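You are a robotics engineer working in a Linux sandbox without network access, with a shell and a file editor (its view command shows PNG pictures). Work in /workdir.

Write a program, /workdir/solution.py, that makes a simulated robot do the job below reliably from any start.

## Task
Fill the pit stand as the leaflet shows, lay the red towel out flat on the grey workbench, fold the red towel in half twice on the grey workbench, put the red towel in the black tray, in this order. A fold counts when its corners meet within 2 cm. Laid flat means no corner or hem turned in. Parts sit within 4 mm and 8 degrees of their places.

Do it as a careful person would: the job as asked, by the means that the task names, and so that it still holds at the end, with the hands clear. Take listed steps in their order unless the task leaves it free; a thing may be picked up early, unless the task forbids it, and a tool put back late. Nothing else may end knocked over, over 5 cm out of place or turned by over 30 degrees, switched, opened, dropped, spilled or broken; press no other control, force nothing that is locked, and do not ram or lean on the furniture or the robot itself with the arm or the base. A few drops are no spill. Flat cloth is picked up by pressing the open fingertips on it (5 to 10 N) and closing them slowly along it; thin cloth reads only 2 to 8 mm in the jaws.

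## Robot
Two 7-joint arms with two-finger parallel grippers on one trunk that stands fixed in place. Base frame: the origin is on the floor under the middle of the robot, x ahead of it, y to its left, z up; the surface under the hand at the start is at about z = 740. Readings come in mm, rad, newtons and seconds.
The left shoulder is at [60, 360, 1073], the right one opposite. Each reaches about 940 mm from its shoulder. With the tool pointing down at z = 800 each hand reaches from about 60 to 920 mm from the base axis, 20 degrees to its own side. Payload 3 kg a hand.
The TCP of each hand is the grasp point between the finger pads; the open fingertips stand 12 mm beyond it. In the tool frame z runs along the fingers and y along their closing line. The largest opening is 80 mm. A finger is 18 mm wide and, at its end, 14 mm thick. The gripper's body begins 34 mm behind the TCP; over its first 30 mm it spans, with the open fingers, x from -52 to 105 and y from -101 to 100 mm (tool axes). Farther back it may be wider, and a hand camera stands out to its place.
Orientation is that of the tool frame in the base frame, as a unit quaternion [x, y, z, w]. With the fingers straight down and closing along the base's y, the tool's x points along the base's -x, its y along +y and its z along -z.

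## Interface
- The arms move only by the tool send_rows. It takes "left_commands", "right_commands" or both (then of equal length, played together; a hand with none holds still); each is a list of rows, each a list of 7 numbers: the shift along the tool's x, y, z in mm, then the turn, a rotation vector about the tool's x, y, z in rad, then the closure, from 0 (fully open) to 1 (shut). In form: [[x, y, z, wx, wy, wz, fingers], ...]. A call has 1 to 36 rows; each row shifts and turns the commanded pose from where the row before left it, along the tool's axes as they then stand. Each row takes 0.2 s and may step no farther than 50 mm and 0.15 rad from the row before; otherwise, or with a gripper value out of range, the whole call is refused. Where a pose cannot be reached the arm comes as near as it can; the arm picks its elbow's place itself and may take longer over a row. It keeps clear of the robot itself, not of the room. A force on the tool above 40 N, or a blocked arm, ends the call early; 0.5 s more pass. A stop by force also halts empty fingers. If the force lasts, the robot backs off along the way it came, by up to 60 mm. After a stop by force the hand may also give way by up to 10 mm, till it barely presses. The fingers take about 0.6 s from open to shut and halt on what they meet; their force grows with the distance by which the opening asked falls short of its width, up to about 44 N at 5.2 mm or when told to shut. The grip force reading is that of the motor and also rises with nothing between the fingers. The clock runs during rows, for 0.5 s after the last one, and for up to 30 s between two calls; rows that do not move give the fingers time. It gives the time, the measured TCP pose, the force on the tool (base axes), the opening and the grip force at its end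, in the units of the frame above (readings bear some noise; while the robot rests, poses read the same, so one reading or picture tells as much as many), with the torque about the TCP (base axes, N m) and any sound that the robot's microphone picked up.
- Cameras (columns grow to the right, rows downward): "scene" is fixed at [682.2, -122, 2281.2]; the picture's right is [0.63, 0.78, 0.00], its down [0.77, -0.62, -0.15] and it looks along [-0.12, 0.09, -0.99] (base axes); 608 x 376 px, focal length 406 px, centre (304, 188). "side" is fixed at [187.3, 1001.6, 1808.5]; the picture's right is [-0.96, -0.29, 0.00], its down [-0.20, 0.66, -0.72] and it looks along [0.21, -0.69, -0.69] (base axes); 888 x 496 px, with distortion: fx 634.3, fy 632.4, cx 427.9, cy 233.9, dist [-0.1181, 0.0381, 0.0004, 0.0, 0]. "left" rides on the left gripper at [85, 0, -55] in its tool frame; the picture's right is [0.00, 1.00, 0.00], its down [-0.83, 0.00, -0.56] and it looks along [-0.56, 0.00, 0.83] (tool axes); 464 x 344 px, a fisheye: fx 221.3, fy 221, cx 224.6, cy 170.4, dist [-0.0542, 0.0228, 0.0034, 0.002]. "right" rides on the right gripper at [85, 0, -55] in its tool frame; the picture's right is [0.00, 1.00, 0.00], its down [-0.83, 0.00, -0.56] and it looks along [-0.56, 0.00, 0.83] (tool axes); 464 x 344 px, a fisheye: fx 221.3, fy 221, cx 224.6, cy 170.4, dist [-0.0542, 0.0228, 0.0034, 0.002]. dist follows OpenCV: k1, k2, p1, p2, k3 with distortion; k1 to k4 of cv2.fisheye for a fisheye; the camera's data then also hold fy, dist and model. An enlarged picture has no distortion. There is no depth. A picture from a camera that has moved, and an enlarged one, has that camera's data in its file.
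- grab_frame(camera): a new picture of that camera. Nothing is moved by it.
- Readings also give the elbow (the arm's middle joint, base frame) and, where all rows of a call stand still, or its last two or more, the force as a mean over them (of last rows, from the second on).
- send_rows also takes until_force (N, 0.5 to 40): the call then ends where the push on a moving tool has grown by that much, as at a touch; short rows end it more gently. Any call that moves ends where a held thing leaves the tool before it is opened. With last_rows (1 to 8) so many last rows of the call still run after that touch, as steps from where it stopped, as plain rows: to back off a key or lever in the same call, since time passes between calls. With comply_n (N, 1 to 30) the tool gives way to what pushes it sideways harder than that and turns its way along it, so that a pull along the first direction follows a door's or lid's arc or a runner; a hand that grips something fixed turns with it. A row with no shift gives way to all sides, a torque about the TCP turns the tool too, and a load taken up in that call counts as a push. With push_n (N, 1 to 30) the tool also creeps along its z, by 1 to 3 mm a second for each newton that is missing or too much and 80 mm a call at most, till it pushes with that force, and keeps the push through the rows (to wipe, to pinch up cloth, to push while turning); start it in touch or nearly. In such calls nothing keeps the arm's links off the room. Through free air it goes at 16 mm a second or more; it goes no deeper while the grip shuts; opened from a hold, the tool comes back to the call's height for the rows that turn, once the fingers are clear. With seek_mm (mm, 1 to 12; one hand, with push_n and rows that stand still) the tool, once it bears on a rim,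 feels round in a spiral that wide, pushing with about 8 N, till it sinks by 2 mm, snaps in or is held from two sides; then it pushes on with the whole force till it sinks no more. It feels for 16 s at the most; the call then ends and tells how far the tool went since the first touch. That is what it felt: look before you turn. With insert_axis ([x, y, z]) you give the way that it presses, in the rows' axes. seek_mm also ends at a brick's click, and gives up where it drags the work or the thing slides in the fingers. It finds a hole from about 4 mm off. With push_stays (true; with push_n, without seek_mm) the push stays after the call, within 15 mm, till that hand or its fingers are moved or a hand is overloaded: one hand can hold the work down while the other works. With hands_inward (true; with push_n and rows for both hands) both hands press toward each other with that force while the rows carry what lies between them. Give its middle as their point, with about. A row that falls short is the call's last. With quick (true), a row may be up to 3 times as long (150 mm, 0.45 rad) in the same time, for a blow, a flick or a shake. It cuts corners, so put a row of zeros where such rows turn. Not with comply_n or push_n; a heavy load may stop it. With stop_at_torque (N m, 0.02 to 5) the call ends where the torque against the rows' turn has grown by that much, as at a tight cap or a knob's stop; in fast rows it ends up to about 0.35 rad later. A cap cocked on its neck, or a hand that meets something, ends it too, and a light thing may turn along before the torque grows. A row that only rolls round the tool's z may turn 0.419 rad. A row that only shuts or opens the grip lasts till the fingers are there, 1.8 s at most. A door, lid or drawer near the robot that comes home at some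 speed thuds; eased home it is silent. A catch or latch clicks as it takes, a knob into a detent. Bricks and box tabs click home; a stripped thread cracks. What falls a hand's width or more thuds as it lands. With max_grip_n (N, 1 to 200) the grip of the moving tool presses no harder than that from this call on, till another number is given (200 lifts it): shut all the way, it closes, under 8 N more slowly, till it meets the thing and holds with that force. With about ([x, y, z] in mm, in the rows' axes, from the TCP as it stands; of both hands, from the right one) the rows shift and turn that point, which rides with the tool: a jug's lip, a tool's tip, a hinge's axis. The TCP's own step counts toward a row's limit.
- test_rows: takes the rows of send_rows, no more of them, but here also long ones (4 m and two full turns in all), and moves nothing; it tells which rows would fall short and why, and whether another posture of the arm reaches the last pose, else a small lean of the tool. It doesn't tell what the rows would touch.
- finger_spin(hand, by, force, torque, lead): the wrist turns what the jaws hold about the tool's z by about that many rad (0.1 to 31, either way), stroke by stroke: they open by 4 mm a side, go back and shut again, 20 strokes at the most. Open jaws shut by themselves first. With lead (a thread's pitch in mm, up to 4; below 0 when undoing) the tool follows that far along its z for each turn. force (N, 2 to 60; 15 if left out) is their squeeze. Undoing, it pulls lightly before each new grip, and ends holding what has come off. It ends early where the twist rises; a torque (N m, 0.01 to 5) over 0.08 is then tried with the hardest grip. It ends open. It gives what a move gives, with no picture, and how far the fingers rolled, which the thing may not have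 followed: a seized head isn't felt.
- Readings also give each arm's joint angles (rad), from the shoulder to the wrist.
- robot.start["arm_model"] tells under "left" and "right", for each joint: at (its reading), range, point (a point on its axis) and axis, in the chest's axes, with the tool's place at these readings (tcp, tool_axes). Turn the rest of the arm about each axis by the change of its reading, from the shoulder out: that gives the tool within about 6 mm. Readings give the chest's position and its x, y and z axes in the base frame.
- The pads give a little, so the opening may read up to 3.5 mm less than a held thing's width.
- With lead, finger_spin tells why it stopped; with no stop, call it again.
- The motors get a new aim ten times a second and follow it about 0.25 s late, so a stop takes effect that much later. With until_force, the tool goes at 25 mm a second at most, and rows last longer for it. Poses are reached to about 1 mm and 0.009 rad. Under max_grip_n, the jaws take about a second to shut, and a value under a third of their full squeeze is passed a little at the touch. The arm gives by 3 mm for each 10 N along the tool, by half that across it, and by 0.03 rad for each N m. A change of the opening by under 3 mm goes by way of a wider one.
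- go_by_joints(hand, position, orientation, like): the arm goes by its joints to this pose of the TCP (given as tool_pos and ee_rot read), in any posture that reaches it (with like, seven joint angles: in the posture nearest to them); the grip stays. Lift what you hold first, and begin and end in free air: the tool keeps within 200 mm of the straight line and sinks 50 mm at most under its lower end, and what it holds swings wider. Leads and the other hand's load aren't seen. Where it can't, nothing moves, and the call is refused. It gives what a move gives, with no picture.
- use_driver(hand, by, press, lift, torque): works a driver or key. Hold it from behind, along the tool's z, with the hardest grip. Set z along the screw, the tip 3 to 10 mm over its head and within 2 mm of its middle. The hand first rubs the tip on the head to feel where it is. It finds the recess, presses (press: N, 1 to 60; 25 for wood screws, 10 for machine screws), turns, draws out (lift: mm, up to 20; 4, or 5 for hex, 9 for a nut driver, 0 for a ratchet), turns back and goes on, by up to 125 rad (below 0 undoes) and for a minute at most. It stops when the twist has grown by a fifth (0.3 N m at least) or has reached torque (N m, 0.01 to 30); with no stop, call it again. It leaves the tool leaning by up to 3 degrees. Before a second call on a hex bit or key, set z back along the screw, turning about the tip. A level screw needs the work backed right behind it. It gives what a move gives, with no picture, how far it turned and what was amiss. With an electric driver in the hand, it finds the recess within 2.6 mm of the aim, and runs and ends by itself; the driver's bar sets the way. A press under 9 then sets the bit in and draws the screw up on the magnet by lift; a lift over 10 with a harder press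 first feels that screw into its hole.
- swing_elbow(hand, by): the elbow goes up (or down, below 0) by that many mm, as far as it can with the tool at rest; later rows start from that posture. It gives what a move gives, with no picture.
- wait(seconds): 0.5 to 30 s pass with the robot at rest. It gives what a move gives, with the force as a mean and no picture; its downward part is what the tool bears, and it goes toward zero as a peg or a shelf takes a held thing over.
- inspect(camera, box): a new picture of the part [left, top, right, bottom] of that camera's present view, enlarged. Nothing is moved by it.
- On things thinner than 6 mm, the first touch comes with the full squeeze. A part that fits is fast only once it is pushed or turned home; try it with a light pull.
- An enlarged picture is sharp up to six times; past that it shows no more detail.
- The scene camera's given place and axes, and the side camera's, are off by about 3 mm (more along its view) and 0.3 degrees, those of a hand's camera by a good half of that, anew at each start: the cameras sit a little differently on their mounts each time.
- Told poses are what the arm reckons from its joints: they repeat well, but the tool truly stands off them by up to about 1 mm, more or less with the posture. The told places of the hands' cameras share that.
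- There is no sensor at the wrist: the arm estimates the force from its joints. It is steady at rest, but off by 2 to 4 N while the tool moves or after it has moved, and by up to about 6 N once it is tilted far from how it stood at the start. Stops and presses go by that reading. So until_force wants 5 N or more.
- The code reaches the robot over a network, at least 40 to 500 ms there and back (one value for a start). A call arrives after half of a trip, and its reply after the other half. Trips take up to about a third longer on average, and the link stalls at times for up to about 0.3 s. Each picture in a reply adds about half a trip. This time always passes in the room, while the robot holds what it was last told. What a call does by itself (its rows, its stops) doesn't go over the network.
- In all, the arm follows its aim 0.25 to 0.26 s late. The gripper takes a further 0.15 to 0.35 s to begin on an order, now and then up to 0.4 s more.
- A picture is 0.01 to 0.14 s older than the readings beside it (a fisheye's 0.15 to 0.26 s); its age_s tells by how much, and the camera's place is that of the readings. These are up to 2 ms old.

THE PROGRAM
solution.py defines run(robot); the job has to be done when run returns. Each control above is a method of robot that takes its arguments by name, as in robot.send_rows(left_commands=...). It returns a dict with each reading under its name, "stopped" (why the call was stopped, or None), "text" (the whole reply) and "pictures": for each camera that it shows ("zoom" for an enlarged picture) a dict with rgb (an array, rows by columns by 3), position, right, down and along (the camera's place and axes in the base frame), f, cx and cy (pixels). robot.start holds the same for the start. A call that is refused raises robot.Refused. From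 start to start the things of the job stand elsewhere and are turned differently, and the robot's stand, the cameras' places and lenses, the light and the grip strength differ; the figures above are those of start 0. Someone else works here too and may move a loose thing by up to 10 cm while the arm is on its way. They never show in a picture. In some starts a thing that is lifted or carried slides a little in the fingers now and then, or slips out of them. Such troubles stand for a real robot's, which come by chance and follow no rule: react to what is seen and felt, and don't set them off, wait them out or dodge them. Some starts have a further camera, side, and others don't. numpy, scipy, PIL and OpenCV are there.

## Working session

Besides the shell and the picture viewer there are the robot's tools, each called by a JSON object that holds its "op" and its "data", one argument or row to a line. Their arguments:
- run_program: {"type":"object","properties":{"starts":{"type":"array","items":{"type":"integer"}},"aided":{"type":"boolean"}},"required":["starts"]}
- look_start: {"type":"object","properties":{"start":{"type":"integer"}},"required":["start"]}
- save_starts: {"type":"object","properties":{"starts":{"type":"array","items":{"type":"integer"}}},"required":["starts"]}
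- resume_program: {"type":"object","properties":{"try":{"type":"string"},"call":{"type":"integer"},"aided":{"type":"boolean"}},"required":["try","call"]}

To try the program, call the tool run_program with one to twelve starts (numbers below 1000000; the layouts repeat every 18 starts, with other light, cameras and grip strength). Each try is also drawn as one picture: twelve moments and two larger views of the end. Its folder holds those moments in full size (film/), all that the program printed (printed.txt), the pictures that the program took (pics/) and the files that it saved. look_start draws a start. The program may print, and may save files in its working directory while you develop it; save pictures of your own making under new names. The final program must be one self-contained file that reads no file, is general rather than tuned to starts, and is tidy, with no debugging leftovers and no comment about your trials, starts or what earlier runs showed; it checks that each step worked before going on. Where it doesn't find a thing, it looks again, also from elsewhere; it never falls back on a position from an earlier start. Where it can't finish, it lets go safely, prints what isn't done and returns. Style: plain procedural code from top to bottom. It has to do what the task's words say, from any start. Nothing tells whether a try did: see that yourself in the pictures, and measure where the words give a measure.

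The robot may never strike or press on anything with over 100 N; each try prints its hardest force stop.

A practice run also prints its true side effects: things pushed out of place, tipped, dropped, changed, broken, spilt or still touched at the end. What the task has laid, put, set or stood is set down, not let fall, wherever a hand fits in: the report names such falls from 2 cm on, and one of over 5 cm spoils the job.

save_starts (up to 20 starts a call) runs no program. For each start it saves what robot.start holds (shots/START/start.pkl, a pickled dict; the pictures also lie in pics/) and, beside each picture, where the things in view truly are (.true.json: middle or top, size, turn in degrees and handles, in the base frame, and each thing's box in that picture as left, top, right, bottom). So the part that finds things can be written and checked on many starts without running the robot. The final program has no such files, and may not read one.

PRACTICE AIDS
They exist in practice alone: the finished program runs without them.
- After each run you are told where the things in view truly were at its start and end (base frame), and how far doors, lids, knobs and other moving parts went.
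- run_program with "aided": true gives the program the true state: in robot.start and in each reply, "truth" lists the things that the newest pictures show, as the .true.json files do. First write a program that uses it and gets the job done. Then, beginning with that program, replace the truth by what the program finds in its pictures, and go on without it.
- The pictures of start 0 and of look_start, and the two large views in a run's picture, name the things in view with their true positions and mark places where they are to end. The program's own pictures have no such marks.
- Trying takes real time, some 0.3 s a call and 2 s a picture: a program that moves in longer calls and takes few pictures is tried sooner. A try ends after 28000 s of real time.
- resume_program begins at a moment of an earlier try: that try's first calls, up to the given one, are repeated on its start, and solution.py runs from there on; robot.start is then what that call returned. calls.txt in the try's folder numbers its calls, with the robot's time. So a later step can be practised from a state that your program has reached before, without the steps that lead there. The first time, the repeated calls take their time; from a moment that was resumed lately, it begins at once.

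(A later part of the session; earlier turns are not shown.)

View /workdir/runs/018_start45/film.png

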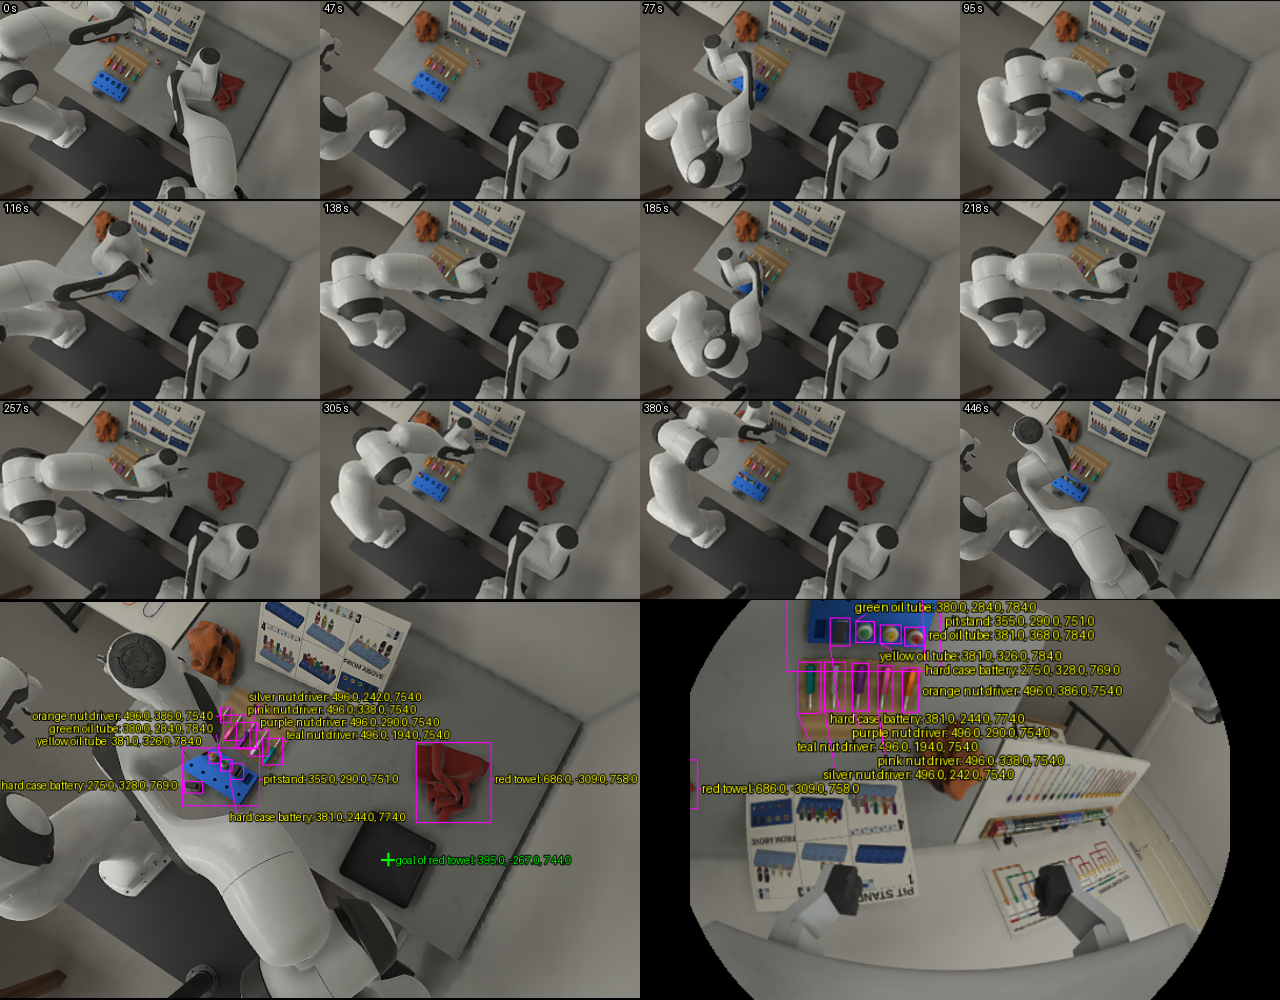

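```bash
cd /workdir && ls && wc -l src/*.py && cat src/a_core.py
```

```text
__pycache__
mk
pics
runs
shots
solution.py
src
start0
tmp
  471 src/a_core.py
   91 src/b_cam.py
  244 src/c_fit.py
  248 src/d_scene.py
   36 src/dev.py
  465 src/e_stand.py
  106 src/x0.py
    6 src/x1.py
 1667 total
"""Fill the pit stand, lay the red towel flat, fold it twice and put it in the tray.

Lengths are in mm. A pose is a 4 x 4 matrix in the base frame. Angles are in degrees,
except for joint angles and rotation vectors.
"""
import itertools

import cv2
import numpy as np
from scipy import ndimage
from scipy.optimize import least_squares
from scipy.spatial.transform import Rotation

HANDS = ('left', 'right')
OTHER = {'left': 'right', 'right': 'left'}
SIDE = {'left': 1.0, 'right': -1.0}
BENCH_Z = 740.0
HOVER_Z = BENCH_Z + 210.0
UP = np.array([0.0, 0.0, 1.0])
FULL_OPENING = 80.0

# What the program has learned so far in this run.
S = {}


class Trouble(Exception):
    """A step did not work."""


# ---------------------------------------------------------------- poses

def unit(v):
    v = np.asarray(v, float)
    return v / (np.linalg.norm(v, axis=-1, keepdims=True) + 1e-12)


def length(v):
    return np.linalg.norm(v, axis=-1)


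def heading(v):
    return float(np.degrees(np.arctan2(v[1], v[0])))


def way(angle):
    """The level unit vector with this heading."""
    return np.array([np.cos(np.radians(angle)), np.sin(np.radians(angle)), 0.0])


def wrap(angle, period=360.0):
    return (angle + period / 2) % period - period / 2


def at_height(p, z):
    return np.array([p[0], p[1], z], float)


def shift(x, y=None, z=None):
    pose = np.eye(4)
    pose[:3, 3] = x if y is None else (x, y, z)
    return pose


def turn(axis, angle):
    pose = np.eye(4)
    pose[:3, :3] = Rotation.from_rotvec(unit(axis) * np.radians(angle)).as_matrix()
    return pose


def nudge(six):
    """The pose given by a shift and a rotation vector."""
    pose = shift(six[:3])
    pose[:3, :3] = Rotation.from_rotvec(six[3:]).as_matrix()
    return pose


def frame(origin, y_axis, z_axis):
    z = unit(z_axis)
    x = unit(np.cross(y_axis, z))
    pose = shift(origin)
    pose[:3, :3] = np.column_stack([x, np.cross(z, x), z])
    return pose


def inverse(pose):
    return np.linalg.inv(pose)


def place_of(pose):
    return pose[..., :3, 3].copy()


def carry(pose, points):
    return np.asarray(points, float) @ pose[:3, :3].T + pose[:3, 3]


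def raised(pose, by):
    return shift(0, 0, by) @ pose


def raised_to(pose, z):
    return raised(pose, z - pose[2, 3])


def angle_between(a, b):
    return float(np.degrees(Rotation.from_matrix(a[:3, :3].T @ b[:3, :3]).magnitude()))


def pointing_down(place, camera_heading, lean=0.0):
    """A tool pose with its camera on the given side; a positive lean lowers the camera."""
    return frame(place, way(camera_heading - 90), -UP) @ turn([0, 1, 0], -lean)


def blend(a, b, parts):
    """Poses on the straight way from a to b."""
    parts = np.asarray(parts, float)[:, None]
    spin = Rotation.from_matrix(a[:3, :3].T @ b[:3, :3]).as_rotvec()
    poses = np.tile(np.eye(4), (len(parts), 1, 1))
    poses[:, :3, :3] = a[:3, :3] @ Rotation.from_rotvec(parts * spin).as_matrix()
    poses[:, :3, 3] = a[:3, 3] + parts * (b[:3, 3] - a[:3, 3])
    return poses


def block(pose, size, corner=0.0):
    """A piece of an obstacle: a box that stands on the pose's origin, with rounded upright edges."""
    return pose @ shift(0, 0, size[2] / 2), np.asarray(size, float) / 2, corner


def box_corners(centre, size):
    return np.asarray(centre, float) + np.array(list(itertools.product((-.5, .5), repeat=3))) * size


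# ---------------------------------------------------------------- the arms' kinematics

# Balls that cover the right arm when it stands straight up: link, place from the shoulder, radius.
ARM_BALLS = np.array([
    (0, 0, 0, -270, 85), (1, 0, 0, -170, 64), (1, 0, -25, -90, 62), (1, 0, -70, 0, 62),
    (2, 0, 70, 0, 62), (2, 0, 0, 0, 62), (2, 0, 35, 80, 62), (2, 0, 0, 160, 62),
    (3, 0, 0, 230, 60), (3, 82, 60, 316, 55), (4, 82, 0, 316, 55), (4, 82, -60, 316, 55),
    (4, 30, -25, 375, 56), (5, 0, 0, 455, 60), (5, 0, 40, 520, 50), (5, 0, 75, 575, 40),
    (5, 0, 88, 635, 42), (5, 0, 82, 700, 52), (5, 0, 35, 700, 52), (6, 0, -5, 700, 52),
    (6, -45, 0, 700, 52), (6, -88, 0, 660, 50), (6, -88, 0, 715, 50), (7, -88, 0, 770, 48)], float)
# Balls that cover the hand and its camera, and one finger at zero opening: place from the TCP, radius.
HAND_BALLS = np.array(
    [(-58, 0, -122, 32), (-28, 0, -60, 24), (86, 0, -58, 22), (55, 0, -78, 15)]
    + [(0, y, -55, 23) for y in (-82, -55, -28, 0, 28, 55, 82)]
    + [(0, y, -78, 28) for y in (-75, -38, 0, 38, 75)], float)
FINGER_BALLS = np.array([(0, 15, -28, 12), (0, 11, -12, 11), (0, 6, 4, 9)], float)
FIRST_HAND_BALL = len(ARM_BALLS)
FIRST_FINGER_BALL = FIRST_HAND_BALL + len(HAND_BALLS)
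LOAD_BALLS = 3
RADII = np.concatenate([ARM_BALLS[:, 4], HAND_BALLS[:, 3], FINGER_BALLS[:, 3], FINGER_BALLS[:, 3],
                        [15.0] * LOAD_BALLS])
JOINT_MARGIN = 0.06
STRETCHED_ELBOW = 0.62
HAND_TO_HAND_GAP = 6.0


def link_motions(points, axes, angles):
    """How each link is moved when the joints turn by the angles (postures x 7)."""
    motions = [np.tile(np.eye(4), (len(angles), 1, 1))]
    for point, axis, angle in zip(points, axes, angles.T):
        skew = np.cross(np.eye(3), axis)
        step = motions[0].copy()
        step[:, :3, :3] += (np.sin(angle)[:, None, None] * skew
                            + (1 - np.cos(angle))[:, None, None] * (skew @ skew))
        step[:, :3, 3] = point - step[:, :3, :3] @ point
        motions.append(motions[-1] @ step)
    return np.stack(motions, 1)


def read_arm(start, hand):
    """The arm's joints and tool as they stand with all joint angles at zero."""
    told = start['arm_model'][hand]
    chest = np.array(start['chest position'])
    points, axes = chest + told['point'], unit(told['axis'])
    tool = shift(chest + told['tcp'])
    tool[:3, :3] = Rotation.from_matrix(np.array(told['tool_axes']).T).as_matrix()
    back = link_motions(points, axes, -np.array([told['at']]))[0]
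    limits = np.array(told['range']) + [JOINT_MARGIN, -JOINT_MARGIN]
    limits[3, 0] = STRETCHED_ELBOW
    return {'points': np.array([carry(m, p) for m, p in zip(back, points)]),
            'axes': np.array([m[:3, :3] @ a for m, a in zip(back, axes)]),
            'tool': back[7] @ tool, 'low': limits[:, 0], 'high': limits[:, 1]}


def shoulder(hand):
    return S['arms'][hand]['points'][0]


def tool_poses(hand, joints):
    arm = S['arms'][hand]
    return link_motions(arm['points'], arm['axes'], joints)[:, 7] @ arm['tool']


def solve_joints(hand, joints, goals, rounds, keep_first=False):
    """Moves each posture to its goal by the least joint motion, as the controller does."""
    arm = S['arms'][hand]
    for done in range(rounds + 1):
        motions = link_motions(arm['points'], arm['axes'], joints)
        tool = motions[:, 7] @ arm['tool']
        spin = Rotation.from_matrix(goals[:, :3, :3] @ tool[:, :3, :3].transpose(0, 2, 1)).as_rotvec()
        miss = np.hstack([(goals[:, :3, 3] - tool[:, :3, 3]) / 300, spin])
        if done == rounds:
            return joints, length(miss) < 0.006
        axes = np.einsum('njab,jb->nja', motions[:, :7, :3, :3], arm['axes'])
        points = np.einsum('njab,jb->nja', motions[:, :7, :3, :3], arm['points']) + motions[:, :7, :3, 3]
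        effect = np.concatenate([np.cross(axes, tool[:, None, :3, 3] - points) / 300, axes], 2)
        if keep_first:
            effect[:, 0] = 0
        gram = effect.transpose(0, 2, 1) @ effect + 1e-4 * np.eye(6)
        step = (effect @ np.linalg.solve(gram, miss[..., None]))[..., 0]
        joints = joints + step / np.maximum(1, np.abs(step).max(1, keepdims=True) / 0.5)


def ball_places(hand, joints, opening):
    """Where the balls of the arm, the hand and what it holds are (postures x balls x 3)."""
    arm = S['arms'][hand]
    finger = FINGER_BALLS[:, :3] + [0, opening / 2, 0]
    on_tool = np.vstack([HAND_BALLS[:, :3], finger, finger * [1, -1, 1], S['load'][hand]])
    at_zero = np.vstack([arm['points'][0] + ARM_BALLS[:, 1:4] * [1, -SIDE[hand], 1], carry(arm['tool'], on_tool)])
    links = np.concatenate([ARM_BALLS[:, 0].astype(int), [7] * len(on_tool)])
    motions = link_motions(arm['points'], arm['axes'], joints)[:, links]
    return np.einsum('nkab,kb->nka', motions[..., :3, :3], at_zero) + motions[..., :3, 3]


def set_load(hand, ends=((0, 0, -50), (0, 0, -50))):
    """Tells the planner from where to where, in the tool frame, the held thing reaches."""
    S['load'][hand] = np.linspace(ends[0], ends[1], LOAD_BALLS)


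def distance_to(obstacle, points):
    """How far the points are from the named obstacle; below 0 inside it."""
    distances = []
    for pose, half, corner in S['obstacles'][obstacle]:
        beyond = np.abs((points - pose[:3, 3]) @ pose[:3, :3]) - half + (corner, corner, 0)
        aside = length(np.maximum(beyond[..., :2], 0)) + np.minimum(beyond[..., :2].max(-1), 0) - corner
        beyond = np.stack([aside, beyond[..., 2]], -1)
        distances.append(length(np.maximum(beyond, 0)) + np.minimum(beyond.max(-1), 0))
    return np.min(distances, 0)


def ball_gap(a, radii_a, b, radii_b):
    squares = (a * a).sum(-1)[..., :, None] + (b * b).sum(-1)[..., None, :] - 2 * a @ np.swapaxes(b, -1, -2)
    return (np.sqrt(np.maximum(squares, 0)) - radii_a[:, None] - radii_b).min((-1, -2))


def room_gap(balls, ignore=()):
    """The least gap from the arm to the bench, the known obstacles and its own base."""
    spare = (RADII + np.where(np.arange(len(RADII)) < FIRST_HAND_BALL, 10, 0))[:balls.shape[1]]
    gap = (balls[:, 4:FIRST_FINGER_BALL, 2] - spare[4:FIRST_FINGER_BALL]).min(1) - BENCH_Z
    for name in S['obstacles']:
        if name not in ignore:
            gap = np.minimum(gap, (distance_to(name, balls[:, 7:]) - spare[7:]).min(1))
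    return np.minimum(gap, ball_gap(balls[:, :7], RADII[:7], balls[:, 16:], spare[16:]) - 20)


def arms_gap(balls, other_balls):
    """The least gap between the two arms, fingers and loads apart."""
    n = FIRST_FINGER_BALL
    spare = RADII[:n] + np.where(np.arange(n) < FIRST_HAND_BALL, 5, 0)
    return ball_gap(balls[..., :n, :], spare, other_balls[..., :n, :], spare) - HAND_TO_HAND_GAP


def balls_now(hand):
    return ball_places(hand, joints_of(hand)[None], width_of(hand))


def gap_cost(gap):
    return 30.0 / (np.clip(gap, 0, 40) + 4.0)


def ways_to_do(hand, options, opening, ignore=(), alone=True):
    """The postures in which the arm gets through an option's poses, the best first.

    An option is a dict with 'poses' (equally many in each) and 'cost'.
    """
    arm = S['arms'][hand]
    swings = np.array([0, .4, -.4, .8, -.8, 1.2, -1.2, 1.6, -1.6])
    paths = np.array([np.concatenate([o['poses'][:1]] + [blend(a, b, (1 / 3, 2 / 3, 1)) for a, b
                                                          in zip(o['poses'], o['poses'][1:])]) for o in options])
    which = np.repeat(np.arange(len(options)), len(swings))
    swing = np.tile(swings, len(options))
    first = paths[which, 0]
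    wrist = first[:, :3, 3] - 207 * first[:, :3, 2] - shoulder(hand)
    bearing = np.arctan2(wrist[:, 1], wrist[:, 0])
    joints = np.tile([0, 0.3, 0, 2.1, 0, 0.9, 0], (len(which), 1))
    joints[:, 0] = -SIDE[hand] * (bearing + swing)
    joints[:, 2] = SIDE[hand] * swing
    roll = tool_poses(hand, joints)[:, :3, :3].transpose(0, 2, 1) @ first[:, :3, :3]
    joints[:, 6] = -SIDE[hand] * np.arctan2(roll[:, 1, 0] - roll[:, 0, 1], roll[:, 0, 0] + roll[:, 1, 1])
    joints, _ = solve_joints(hand, joints, first, 12, keep_first=True)
    middle = (arm['low'] + arm['high']) / 2
    joints = middle + wrap(joints - middle, 2 * np.pi)
    track, least = joints[:, None][:, :0], np.full(len(which), np.inf)
    for k in range(paths.shape[1]):
        joints, good = solve_joints(hand, joints, paths[which, k], 3)
        balls = ball_places(hand, joints, opening)
        least = np.minimum(least, room_gap(balls[:, :-LOAD_BALLS], ignore))
        if alone:
            least = np.minimum(least, arms_gap(balls, balls_now(OTHER[hand])))
        good &= (least > 0) & (joints > arm['low']).all(1) & (joints < arm['high']).all(1)
        track = np.concatenate([track, joints[:, None]], 1)
        joints, track, least, which, swing = (a[good] for a in (joints, track, least, which, swing))
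        if not len(which):
            return []
    slack = np.minimum(track - arm['low'], arm['high'] - track).min((1, 2))
    cost = (np.array([options[i]['cost'] for i in which]) + gap_cost(least) + np.abs(swing)
            + 0.2 / (np.minimum(slack, 0.5) + 0.06) + 0.15 * np.abs(track[:, 0] - joints_of(hand)).max(1))
    return [dict(options[which[i]], cost=cost[i], joints=track[i]) for i in np.argsort(cost)]


def best_pair(options, opening, ignore=()):
    """The best way for both arms to get through their poses together, or None."""
    ways = {h: ways_to_do(h, options[h], opening, ignore, alone=False)[:60] for h in HANDS}
    if not all(ways.values()):
        return None
    balls = {h: np.array([ball_places(h, w['joints'], opening) for w in ways[h]], np.float32) for h in HANDS}
    right_costs = np.array([w['cost'] for w in ways['right']])
    best = None
    for left, left_balls in zip(ways['left'], balls['left']):
        if best and left['cost'] + right_costs[0] + gap_cost(np.inf) >= best['cost']:
            break
        gap = arms_gap(balls['right'], left_balls).min(1)
        cost = np.where(gap > 0, left['cost'] + right_costs + gap_cost(gap), np.inf)
        if cost.min() < (best['cost'] if best else np.inf):
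            best = {'cost': cost.min(), 'left': left, 'right': ways['right'][cost.argmin()]}
    return best


# ---------------------------------------------------------------- moving

def pose_of(hand):
    pose = shift(S['now'][hand + '_tool_pos'])
    pose[:3, :3] = Rotation.from_quat(S['now'][hand + '_ee_rot']).as_matrix()
    return pose


def joints_of(hand):
    return np.array(S['now'][hand + '_joint angles'])


def width_of(hand):
    return S['now'][hand + '_width']


def force_on(hand):
    return np.array(S['now'][hand + '_ft_force'])


def call(control, **arguments):
    """Uses one of the robot's controls and keeps its readings."""
    try:
        reply = getattr(S['robot'], control)(**arguments)
    except S['robot'].Refused as refusal:
        raise Trouble(f'{control} was refused: {refusal}')
    S['now'].update(reply)
    return reply


def move(steps, pace=40.0, may_stop=False, **manner):
    """Takes one hand or both through their steps; tells why it was stopped, or None.

    A step is a pose to go to in a straight line, or an opening to take for one row.
    The pace is in mm a row.
    """
    rows = {h: [] for h in steps}
    last = {h: pose_of(h) for h in steps}
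    for goals in zip(*steps.values()):
        count = 1
        for hand, goal in zip(steps, goals):
            if np.ndim(goal):
                count = max(count, int(np.ceil(max(length(place_of(goal - last[hand])) / pace,
                                                   angle_between(last[hand], goal) / 8.0))))
        for hand, goal in zip(steps, goals):
            if not np.ndim(goal):
                S['opening'][hand], goal = float(np.clip(goal, 0, FULL_OPENING)), last[hand]
            for pose in blend(last[hand], goal, np.arange(1, count + 1) / count):
                change = inverse(last[hand]) @ pose
                rows[hand].append([*change[:3, 3].tolist(), *Rotation.from_matrix(change[:3, :3]).as_rotvec().tolist(),
                                   1 - S['opening'][hand] / FULL_OPENING])
                last[hand] = pose
    for begin in range(0, max(map(len, rows.values())), 36):
        stopped = call('send_rows', **{h + '_commands': r[begin:begin + 36] for h, r in rows.items()},
                       **manner)['stopped']
        if stopped and not may_stop:
            raise Trouble(stopped)
        if stopped:
            return stopped
    return None


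def joint_way_gap(hand, a, b):
    balls = ball_places(hand, np.linspace(a, b, 25)[2:-2], width_of(hand))
    lowest = (balls[:, FIRST_HAND_BALL:, 2] - RADII[FIRST_HAND_BALL:]).min(1)
    sag = lowest.min() - min(lowest[0] - 20, lowest[-1] - 20, BENCH_Z + 100)
    return min(room_gap(balls).min(), arms_gap(balls, balls_now(OTHER[hand])).min(), sag)


def go_by_joints(hand, goal):
    begin = joints_of(hand)
    poses = tool_poses(hand, np.linspace(begin, goal, 3))
    bulge = place_of(poses[1] - (poses[0] + poses[2]) / 2)
    legs = 1 if length(bulge) < 120 else 3
    for joints in np.linspace(begin, goal, legs + 1)[1:]:
        pose = tool_poses(hand, joints[None])[0]
        stopped = call('go_by_joints', hand=hand, position=pose[:3, 3].tolist(), like=joints.tolist(),
                       orientation=Rotation.from_matrix(pose[:3, :3]).as_quat().tolist())['stopped']
        if stopped:
            raise Trouble(stopped)


def travel(hand, goal):
    """Brings the arm into a posture by a clear way."""
    begin = joints_of(hand)
    if np.abs(goal - begin).max() < 0.01:
        return
    if joint_way_gap(hand, begin, goal) < 12:
        halfway = (begin + goal) / 2
        detours = [halfway + [SIDE[hand] * aside, -back, 0, -back * straighten, 0, 0, 0]
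                   for back in (0, .2, .4, .7) for aside in (0, -.3, .3, -.6) for straighten in (0, .7, -.7)]
        detours = np.clip(detours, S['arms'][hand]['low'], S['arms'][hand]['high'])
        gaps = [min(joint_way_gap(hand, begin, d), joint_way_gap(hand, d, goal), 15) for d in detours]
        if max(gaps) < 0:
            raise Trouble(f'the {hand} arm has no clear way')
        if np.argmax(gaps):
            go_by_joints(hand, detours[np.argmax(gaps)])
    go_by_joints(hand, goal)


def rise(hand, z=HOVER_Z):
    """Lifts the hand straight up, as near to the height as the arm can go."""
    pose, joints = pose_of(hand), joints_of(hand)[None]
    arm, top = S['arms'][hand], pose[2, 3]
    for height in np.linspace(top, z, 9)[1:]:
        joints, good = solve_joints(hand, joints, raised_to(pose, height)[None], 3)
        if not good[0] or (joints < arm['low'] - 0.04).any() or (joints > arm['high'] + 0.04).any():
            break
        top = height
    if top > pose[2, 3] + 5:
        move({hand: [raised_to(pose, top)]})


def go_to_one_of(hand, options, opening=None, ignore=()):
    """Brings the hand to the first pose of the best option and returns that option."""
    ways = ways_to_do(hand, options, width_of(hand) if opening is None else opening, ignore)
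    if not ways:
        raise Trouble(f'the {hand} hand cannot reach {place_of(options[0]["poses"][-1]).round()}')
    travel(hand, ways[0]['joints'][0])
    return ways[0]


def park(hand, off_the_bench=False):
    """Takes the arm out of the way of the other arm, or out of the view of the whole bench."""
    right_side = (70, 345, -90) if off_the_bench else (330, 20, -40)
    place = shoulder(hand) + ((130, 330, -60) if hand == 'left' else right_side)
    if length(place_of(pose_of(hand)) - place) > 20:
        rise(hand)
        camera = heading(place - shoulder(hand)) + 180
        go_to_one_of(hand, [{'poses': [pointing_down(place, camera)], 'cost': 0}])


def prepare(robot):
    S.clear()
    S.update(robot=robot, now=dict(robot.start), obstacles={}, load={},
             arms={h: read_arm(robot.start, h) for h in HANDS},
             opening={h: min(robot.start[h + '_width'], FULL_OPENING) for h in HANDS})
    for hand in HANDS:
        set_load(hand)
```

```bash
cd /workdir && cat src/b_cam.py src/c_fit.py
```

```text
# ---------------------------------------------------------------- cameras

def camera_pose(picture):
    return frame(picture['position'], picture['down'], picture['along'])


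def read_cameras():
    pictures = S['robot'].start['pictures']
    S['cameras'] = {name: dict(p, pose=camera_pose(p)) for name, p in pictures.items()}
    S['fixed'] = [name for name in ('scene', 'side') if name in pictures]
    S['mount'] = {h: inverse(pose_of(h)) @ S['cameras'][h]['pose'] for h in HANDS}
    S['drift'] = {name: np.zeros(3) for name in pictures}


def project(view, points):
    local = (np.asarray(points, float) - view['pose'][:3, 3]) @ view['pose'][:3, :3]
    if view.get('model') == 'fisheye':
        off_axis = length(local[..., :2]) + 1e-9
        angle = np.arctan2(off_axis, local[..., 2])
        scale = angle * np.polyval([*view['dist'][::-1], 1], angle ** 2) / off_axis
    else:
        scale = 1 / np.maximum(local[..., 2], 1.0)
        if view.get('model') == 'radial':
            scale = scale * np.polyval([*view['dist'][1::-1], 1], (length(local[..., :2]) * scale) ** 2)
    return local[..., :2] * scale[..., None] * (view['f'], view.get('fy', view['f'])) + (view['cx'], view['cy']) - 0.5


def rays(view, pixels):
    flat = (np.asarray(pixels, float) + 0.5 - (view['cx'], view['cy'])) / view['f']
    return unit(flat @ view['pose'][:3, :2].T + view['pose'][:3, 2])


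def on_level(view, pixels, z):
    """Where the pixels of an enlarged picture lie on the level plane at height z."""
    ray, eye = rays(view, pixels), place_of(view['pose'])
    return eye + ray * (z - eye[2]) / np.minimum(ray[..., 2:], -1e-3)


def present_view(camera):
    told = pose_of(camera) @ S['mount'][camera] if camera in HANDS else S['cameras'][camera]['pose']
    return dict(S['cameras'][camera], pose=told @ shift(S['drift'][camera]))


def box_about(camera, points):
    """The box of the camera's present view that holds the points."""
    whole = present_view(camera)
    pixels, size = project(whole, points), np.array(whole['rgb'].shape[1::-1])
    low = np.clip(pixels.min(0), 0, size - 24)
    return low, np.clip(pixels.max(0), low + 24, size)


def enlarge(camera, low, high):
    view = call('inspect', camera=camera, box=[int(v) for v in (*low, *high)])['pictures']['zoom']
    return dict(view, camera=camera, pose=camera_pose(view) @ shift(S['drift'][camera]))


def look(camera, points):
    """An enlarged picture that shows the points."""
    return enlarge(camera, *box_about(camera, points))


def chart(camera, low, high, zoom=3.0):
    """Enlarged pictures, joined into a view straight down, 1 mm a pixel on the bench."""
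    eye = place_of(present_view(camera)['pose'])
    view = {'camera': camera, 'pose': frame(eye, [-1, 0, 0], -UP), 'f': eye[2] - BENCH_Z,
            'cx': high[1] - eye[1], 'cy': high[0] - eye[0]}
    pixels = np.dstack(np.meshgrid(np.arange(high[1] - low[1]), np.arange(high[0] - low[0])))
    bench = on_level(view, pixels, BENCH_Z)
    view['rgb'] = np.zeros(bench.shape, np.uint8)
    first, last = box_about(camera, bench[::20, ::20].reshape(-1, 3))
    tile = np.array(S['cameras'][camera]['rgb'].shape[1::-1]) / zoom
    counts = np.ceil((last - first) / tile / 0.93).astype(int)
    for corner in itertools.product(*map(np.linspace, first, np.maximum(last - tile, 0), counts)):
        part = enlarge(camera, corner, np.minimum(corner + tile, tile * zoom))
        source = project(part, bench)
        shown = in_picture(part, source) & (carry(inverse(part['pose']), bench)[..., 2] > 50)
        view['rgb'][shown] = sample(part['rgb'], source)[shown]
    return view


def in_picture(view, pixels, border=2):
    return ((pixels >= border) & (pixels <= np.array(view['rgb'].shape[1::-1]) - 1 - border)).all(-1)


def sample(image, pixels):
    """The image's values at pixels of any shape, between the pixel centres too."""
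    grid = np.asarray(pixels, np.float32).reshape(len(pixels), -1, 2)
    values = cv2.remap(image, grid, None, cv2.INTER_LINEAR, borderMode=cv2.BORDER_REPLICATE)
    return values.reshape(np.shape(pixels)[:-1] + image.shape[2:])


# ---------------------------------------------------------------- colours

# Hue, its tolerance, least and most saturation, least and most brightness against the bench's.
COLOURS = {
    'red': (2, 11, .45, 2, .2, 9), 'orange': (24, 9, .6, 2, .3, 9), 'wood': (33, 7, .28, .62, .5, 9),
    'yellow': (47, 8, .55, 2, .3, 9), 'green': (139, 20, .33, 2, .2, 9), 'teal': (180, 16, .5, 2, .2, 9),
    'blue': (222, 18, .5, 2, .05, 9), 'purple': (282, 24, .35, 2, .2, 9), 'pink': (334, 15, .33, 2, .4, 9),
    'black': (0, 999, -1, .4, -1, .7), 'silver': (0, 999, -1, .25, .85, 9), 'pale': (0, 999, -1, .28, .6, 9)}


def greyish(rgb):
    pixels = rgb[::4, ::4].reshape(-1, 3).astype(float)
    return pixels[(pixels.min(1) > 0.75 * pixels.max(1)) & (pixels.min(1) > 50)]


def balanced(view):
    """The picture with the bench's grey as 1."""
    grey = greyish(view['rgb'])
    if len(grey) < view['rgb'].size / 200:
        grey = greyish(S['cameras'][view['camera']]['rgb'])
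    return (view['rgb'] / np.median(grey, 0)).astype(np.float32)


def coloured(image, colour):
    """How surely, from 0 to 1, each pixel of a balanced picture has the colour."""
    hue, saturation, value = cv2.split(cv2.cvtColor(image, cv2.COLOR_RGB2HSV))
    middle, tolerance, dullest, fullest, darkest, brightest = COLOURS[colour]
    margins = [(tolerance - np.abs(wrap(hue - middle))) / 5, (saturation - dullest) / .15,
               (fullest - saturation) / .15, (value - darkest) / .2, (brightest - value) / .45]
    return (np.clip(np.min(margins, 0) + 0.5, 0, 1) * (value > 0)).astype(np.float32)


def patches(mask):
    """The pixels of each connected patch of the mask, the largest first."""
    labels, _ = ndimage.label(ndimage.binary_opening(mask))
    found = [np.argwhere(labels[box] == k + 1)[:, ::-1] + (box[1].start, box[0].start)
             for k, box in enumerate(ndimage.find_objects(labels))]
    return sorted(found, key=len, reverse=True)


def slopes(image, blur):
    """The relative change of each colour from pixel to pixel: to the right, and downward."""
    smooth = cv2.GaussianBlur(image, (0, 0), blur)
    light = cv2.GaussianBlur(image.mean(2), (0, 0), 8)[..., None] + 0.4
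    return [cv2.Sobel(smooth, -1, *order, scale=1 / 8) / light for order in ((1, 0), (0, 1))]


# ---------------------------------------------------------------- shapes

def ring(radius, z, sides=24):
    angles = np.arange(sides) * 2 * np.pi / sides
    return np.column_stack([radius * np.cos(angles), radius * np.sin(angles), np.full(sides, z)])


def turned(*profile, sides=24):
    return np.vstack([ring(radius, z, sides) for radius, z in profile])


def slab(width, depth, corner, *heights):
    points = carry(turn(UP, 11.25), turned(*[(corner, z) for z in heights], sides=16))
    return points + np.sign(points) * (width / 2 - corner, depth / 2 - corner, 0)


def on_leaflet(*corners):
    return carry(turn([1, 0, 0], LEAFLET_SLOPE), [(x, y, 0) for x, y in corners])


# A shape is a list of convex pieces, stacked along z from the middle of the thing's foot. A piece has
# the thing's 'own' colour, is 'pale', or is a flat 'mark' of which only the rim shows.
STAND_HEIGHT = 22.0
BOARD_HEIGHT = 6.0
LEAFLET_SLOPE = 60.0
SHAPES = {
    'tube': [('pale', turned((11.7, 0), (12.6, 1), (12.6, 22.3))), ('own', turned((12.7, 22.3), (12.7, 44.2))),
             ('pale', turned((12.6, 44.2), (12.6, 47.7), (7.5, 55.3))), ('own', turned((7.5, 55.3), (7.5, 65.5))),
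             ('own', turned((3, 65.5), (1.6, 78.4)))],
    'battery': [('own', np.vstack([slab(16.1, 31.3, 1.8, 0), slab(17.8, 33, 2.6, 0.8, 21)])),
                ('pale', slab(18.3, 33.5, 2.6, 21, 37)),
                ('own', np.vstack([slab(17.8, 33, 2.6, 37, 57.2), slab(16.1, 31.3, 1.8, 58.1)]))],
    'driver': [('pale', turned((3.8, 0), (4.5, 0.7), (4.5, 10.5), (3.6, 12.5))), ('pale', turned((3.6, 12.5), (3.6, 34.3))),
               ('own', turned((7, 34.3), (9.6, 37.2), (9.6, 89.2), (8, 91.5), sides=6))],
    'pads': [('own', box_corners((0, side * 44.5, 2.4), (18, 9.1, 14.7))) for side in (-1, 1)],
    'stand': [('own', slab(209.4, 103.2, 4, 3, STAND_HEIGHT))],
    'board': [('own', slab(240, 180, 7, 0, BOARD_HEIGHT))],
    'bench': [('mark', slab(820, 1230, 1, 0))],
    'tray': [('own', slab(220, 210, 18, 0, 30))],
    'leaflet': [('mark', on_leaflet((-210, 0), (210, 0), (210, 305), (-210, 305))),
                ('own', on_leaflet((72, 34), (194, 34), (194, 95), (72, 95))),
                ('own', on_leaflet((-62, 49), (48, 33), (57, 62), (-55, 72))),
                ('own', on_leaflet((-195, 179), (-85, 164), (-73, 203), (-180, 219)))]}
RIMS = {'tube': ring(13.2, 0), 'battery': slab(19.2, 34.2, .5, 0), 'driver': ring(5.1, 0)}


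def hull_of(pixels):
    """The corners of the pixels' convex hull, as indices, and the outward normals of its sides."""
    order = cv2.convexHull(pixels.astype(np.float32), returnPoints=False)[:, 0]
    along = unit(np.roll(pixels[order], -1, 0) - pixels[order])
    return order, along[:, ::-1] * (1, -1)


def covered(pixels, corners, margin):
    order, normals = hull_of(corners)
    return (pixels @ normals.T - (corners[order] * normals).sum(1)).max(-1) < margin


def far_to_near(view, shape, pose):
    eye = carry(inverse(pose), place_of(view['pose']))
    return sorted(shape, key=lambda piece: -abs(piece[1][:, 2].mean() - eye[2]) * (piece[0] != 'mark'))


def outline(view, shape, pose, spacing=1.5):
    """Points on the edges that the shape shows in this pose, and their normals in the picture."""
    points, normals = np.zeros((0, 3)), np.zeros((0, 2))
    for paint, corners in far_to_near(view, shape, pose):
        corners = carry(pose, corners)
        pixels = project(view, corners)
        order, outward = hull_of(pixels)
        loop = corners[[*order, order[0]]]
        run = np.concatenate([[0], np.cumsum(length(np.diff(pixels[[*order, order[0]]], axis=0)))])
        stops = np.arange(1e-3, run[-1], spacing * pixels_per_mm(view, loop[0]))
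        shown = ~covered(project(view, points), pixels, 0.3) | (paint == 'mark')
        points = np.vstack([points[shown], np.column_stack([np.interp(stops, run, c) for c in loop.T])])
        normals = np.vstack([normals[shown], outward[np.searchsorted(run, stops) - 1]])
    return points, normals


def pixels_per_mm(view, point):
    return view['f'] / max((point - place_of(view['pose'])) @ view['pose'][:3, 2], 30.0)


def middle_of(shape):
    corners = np.vstack([corners for _, corners in shape])
    return (corners.min(0) + corners.max(0)) / 2


# ---------------------------------------------------------------- finding a shape in a picture

def features(view, colour, point, grain):
    """The view at so many mm a pixel, with maps of the colour, of paleness and of the edges' directions."""
    scale = min(1 / (grain * pixels_per_mm(view, point)), 1.0)
    image = cv2.resize(balanced(view), None, fx=scale, fy=scale, interpolation=cv2.INTER_AREA)
    across, down = slopes(image, 0.9)
    twice = np.dstack([(across ** 2 - down ** 2).sum(2), 2 * (across * down).sum(2)])
    seen = ndimage.minimum_filter(image.max(2), 9) > 0
    edges = twice * (seen / (length(twice) + 0.05 ** 2))[..., None]
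    return dict(view, f=view['f'] * scale, cx=view['cx'] * scale, cy=view['cy'] * scale,
                maps=np.dstack([coloured(image, colour), coloured(image, 'pale'), edges]).astype(np.float32))


def template(view, shape, pose):
    """Weights for the feature maps that add up to 1 where the shape stands in this pose, and their corner."""
    points, normals = outline(view, shape, pose)
    pixels = project(view, points)
    corner = np.floor(pixels.min(0)).astype(int) - 5
    paints = np.zeros(np.ceil(pixels.max(0) - corner + 6).astype(int)[::-1], np.uint8)
    for paint, corners in far_to_near(view, shape, pose):
        if paint != 'mark':
            hull = cv2.convexHull(((project(view, carry(pose, corners)) - corner) * 16).astype(np.int32))
            cv2.fillConvexPoly(paints, hull, 1 if paint == 'own' else 2, shift=4)
    own, pale = paints == 1, paints == 2
    around = ndimage.binary_dilation(own, iterations=4) & ~own
    weights = np.dstack([0.45 * own / max(own.sum(), 1) - 0.25 * around / max(around.sum(), 1),
                         0.15 * pale / max(pale.sum(), 1), 0 * own, 0 * own]).astype(np.float32)
    twice = np.column_stack([normals[:, 0] ** 2 - normals[:, 1] ** 2, 2 * normals.prod(1)])
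    np.add.at(weights[..., 2:], tuple(np.round(pixels - corner).astype(int).T[::-1]), 0.6 * twice / len(twice))
    return weights, corner


def slide_to_match(view, shape, pose, reach):
    """Slides the pose level, by up to the reach, to where the shape matches best; gives score and pose."""
    middle = carry(pose, middle_of(shape))
    if (carry(inverse(view['pose']), middle)[2]) < 60:
        return -1.0, pose
    weights, corner = template(view, shape, pose)
    span = int(reach * pixels_per_mm(view, middle)) + 1
    window = cv2.warpAffine(view['maps'], np.column_stack([np.eye(2), span - corner]),
                            (weights.shape[1] + 2 * span, weights.shape[0] + 2 * span), flags=cv2.INTER_NEAREST)
    _, score, _, best = cv2.minMaxLoc(cv2.matchTemplate(window, weights, cv2.TM_CCORR))
    return score, shift(on_level(view, project(view, middle) + best - span, middle[2]) - middle) @ pose


def search(view, shape, rests, around, reach, floor=lambda place: BENCH_Z):
    """The best score and pose for the shape near a place, in a view with feature maps.

    A rest is a pose in which the shape lies on the plane z = 0, and the headings to try it in.
    """
    def settled(pose, rest):
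        return raised_to(pose, floor(carry(pose, middle_of(shape))) + rest[2, 3])

    tries = []
    for rest, headings in rests:
        rest = shift(carry(rest, middle_of(shape)) * (-1, -1, 0)) @ rest
        for angle in headings:
            pose = settled(shift(around) @ turn(UP, angle) @ rest, rest)
            tries.append((*slide_to_match(view, shape, pose, reach), rest))
    tries.sort(key=lambda entry: -entry[0])
    return max((slide_to_match(view, shape, settled(pose, rest), 10) for _, pose, rest in tries[:8]),
               key=lambda entry: entry[0])


def best_matches(view, shape, colour, poses, grain):
    """The three poses that match best, after each has slid across the line of sight."""
    overhead = frame([0, 0, 0], [-1, 0, 0], -UP)
    to_overhead = overhead @ inverse(view['pose'])
    maps = dict(features(view, colour, carry(poses[0], middle_of(shape)), grain), pose=overhead)
    tries = sorted((slide_to_match(maps, shape, to_overhead @ pose, 8) for pose in poses), key=lambda entry: -entry[0])
    return [inverse(to_overhead) @ pose for _, pose in tries[:3]]


def refine(view, shape, pose, slack, spread=3.0, axes=np.eye(4), screens=()):
    """Fits the shape's edges to the picture; gives the pose and the share of them that is there.

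    The slack tells how freely the pose may shift along and turn about the axes.
    Screens are convex things in front of the shape.
    """
    across, down = slopes(balanced(view), 1.0)
    finest = max(1.2 / pixels_per_mm(view, place_of(pose)), 0.3)
    for width in np.geomspace(max(spread, finest), finest, 6):
        points, normals = outline(view, shape, pose)
        shown = in_picture(view, project(view, points), 4)
        for screen in screens:
            shown &= ~covered(project(view, points), project(view, screen), 1.5 * pixels_per_mm(view, screen[0]))
        if shown.sum() < 12:
            return pose, 0.0
        points, normals = points[shown], normals[shown]
        pivot = shift(points.mean(0) - place_of(axes)) @ axes
        pixels, blur = project(view, points), width * pixels_per_mm(view, points.mean(0))
        offsets = np.linspace(-3, 3, 61) * blur
        line = pixels[:, None] + offsets[:, None] * normals[:, None]
        edge = length(sample(across, line) * normals[:, :1, None] + sample(down, line) * normals[:, 1:, None]) ** 2
        crest = ndimage.maximum_filter1d(edge, 1 + 2 * int(np.ceil(20 / blur))) + 1e-12
        edge = (edge / crest) ** 3 * crest / (crest + 0.02 ** 2)
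        effect = np.column_stack([((project(view, carry(pivot @ nudge(step / 100) @ inverse(pivot), points))
                                    - pixels) * normals).sum(1) * 100 for step in np.diag(slack)])
        amount = np.zeros(6)
        for _ in range(8):
            near = edge * np.exp(-0.5 * ((offsets - (effect @ amount)[:, None]) / blur) ** 2) + 1e-12
            weight = near.max(1)
            amount = np.linalg.solve(effect.T * weight @ effect + 8 * blur ** 2 * np.eye(6),
                                     effect.T * weight @ (near @ offsets / near.sum(1)))
        pose = pivot @ nudge(amount * slack) @ inverse(pivot) @ pose
    return pose, float(weight.mean())
```

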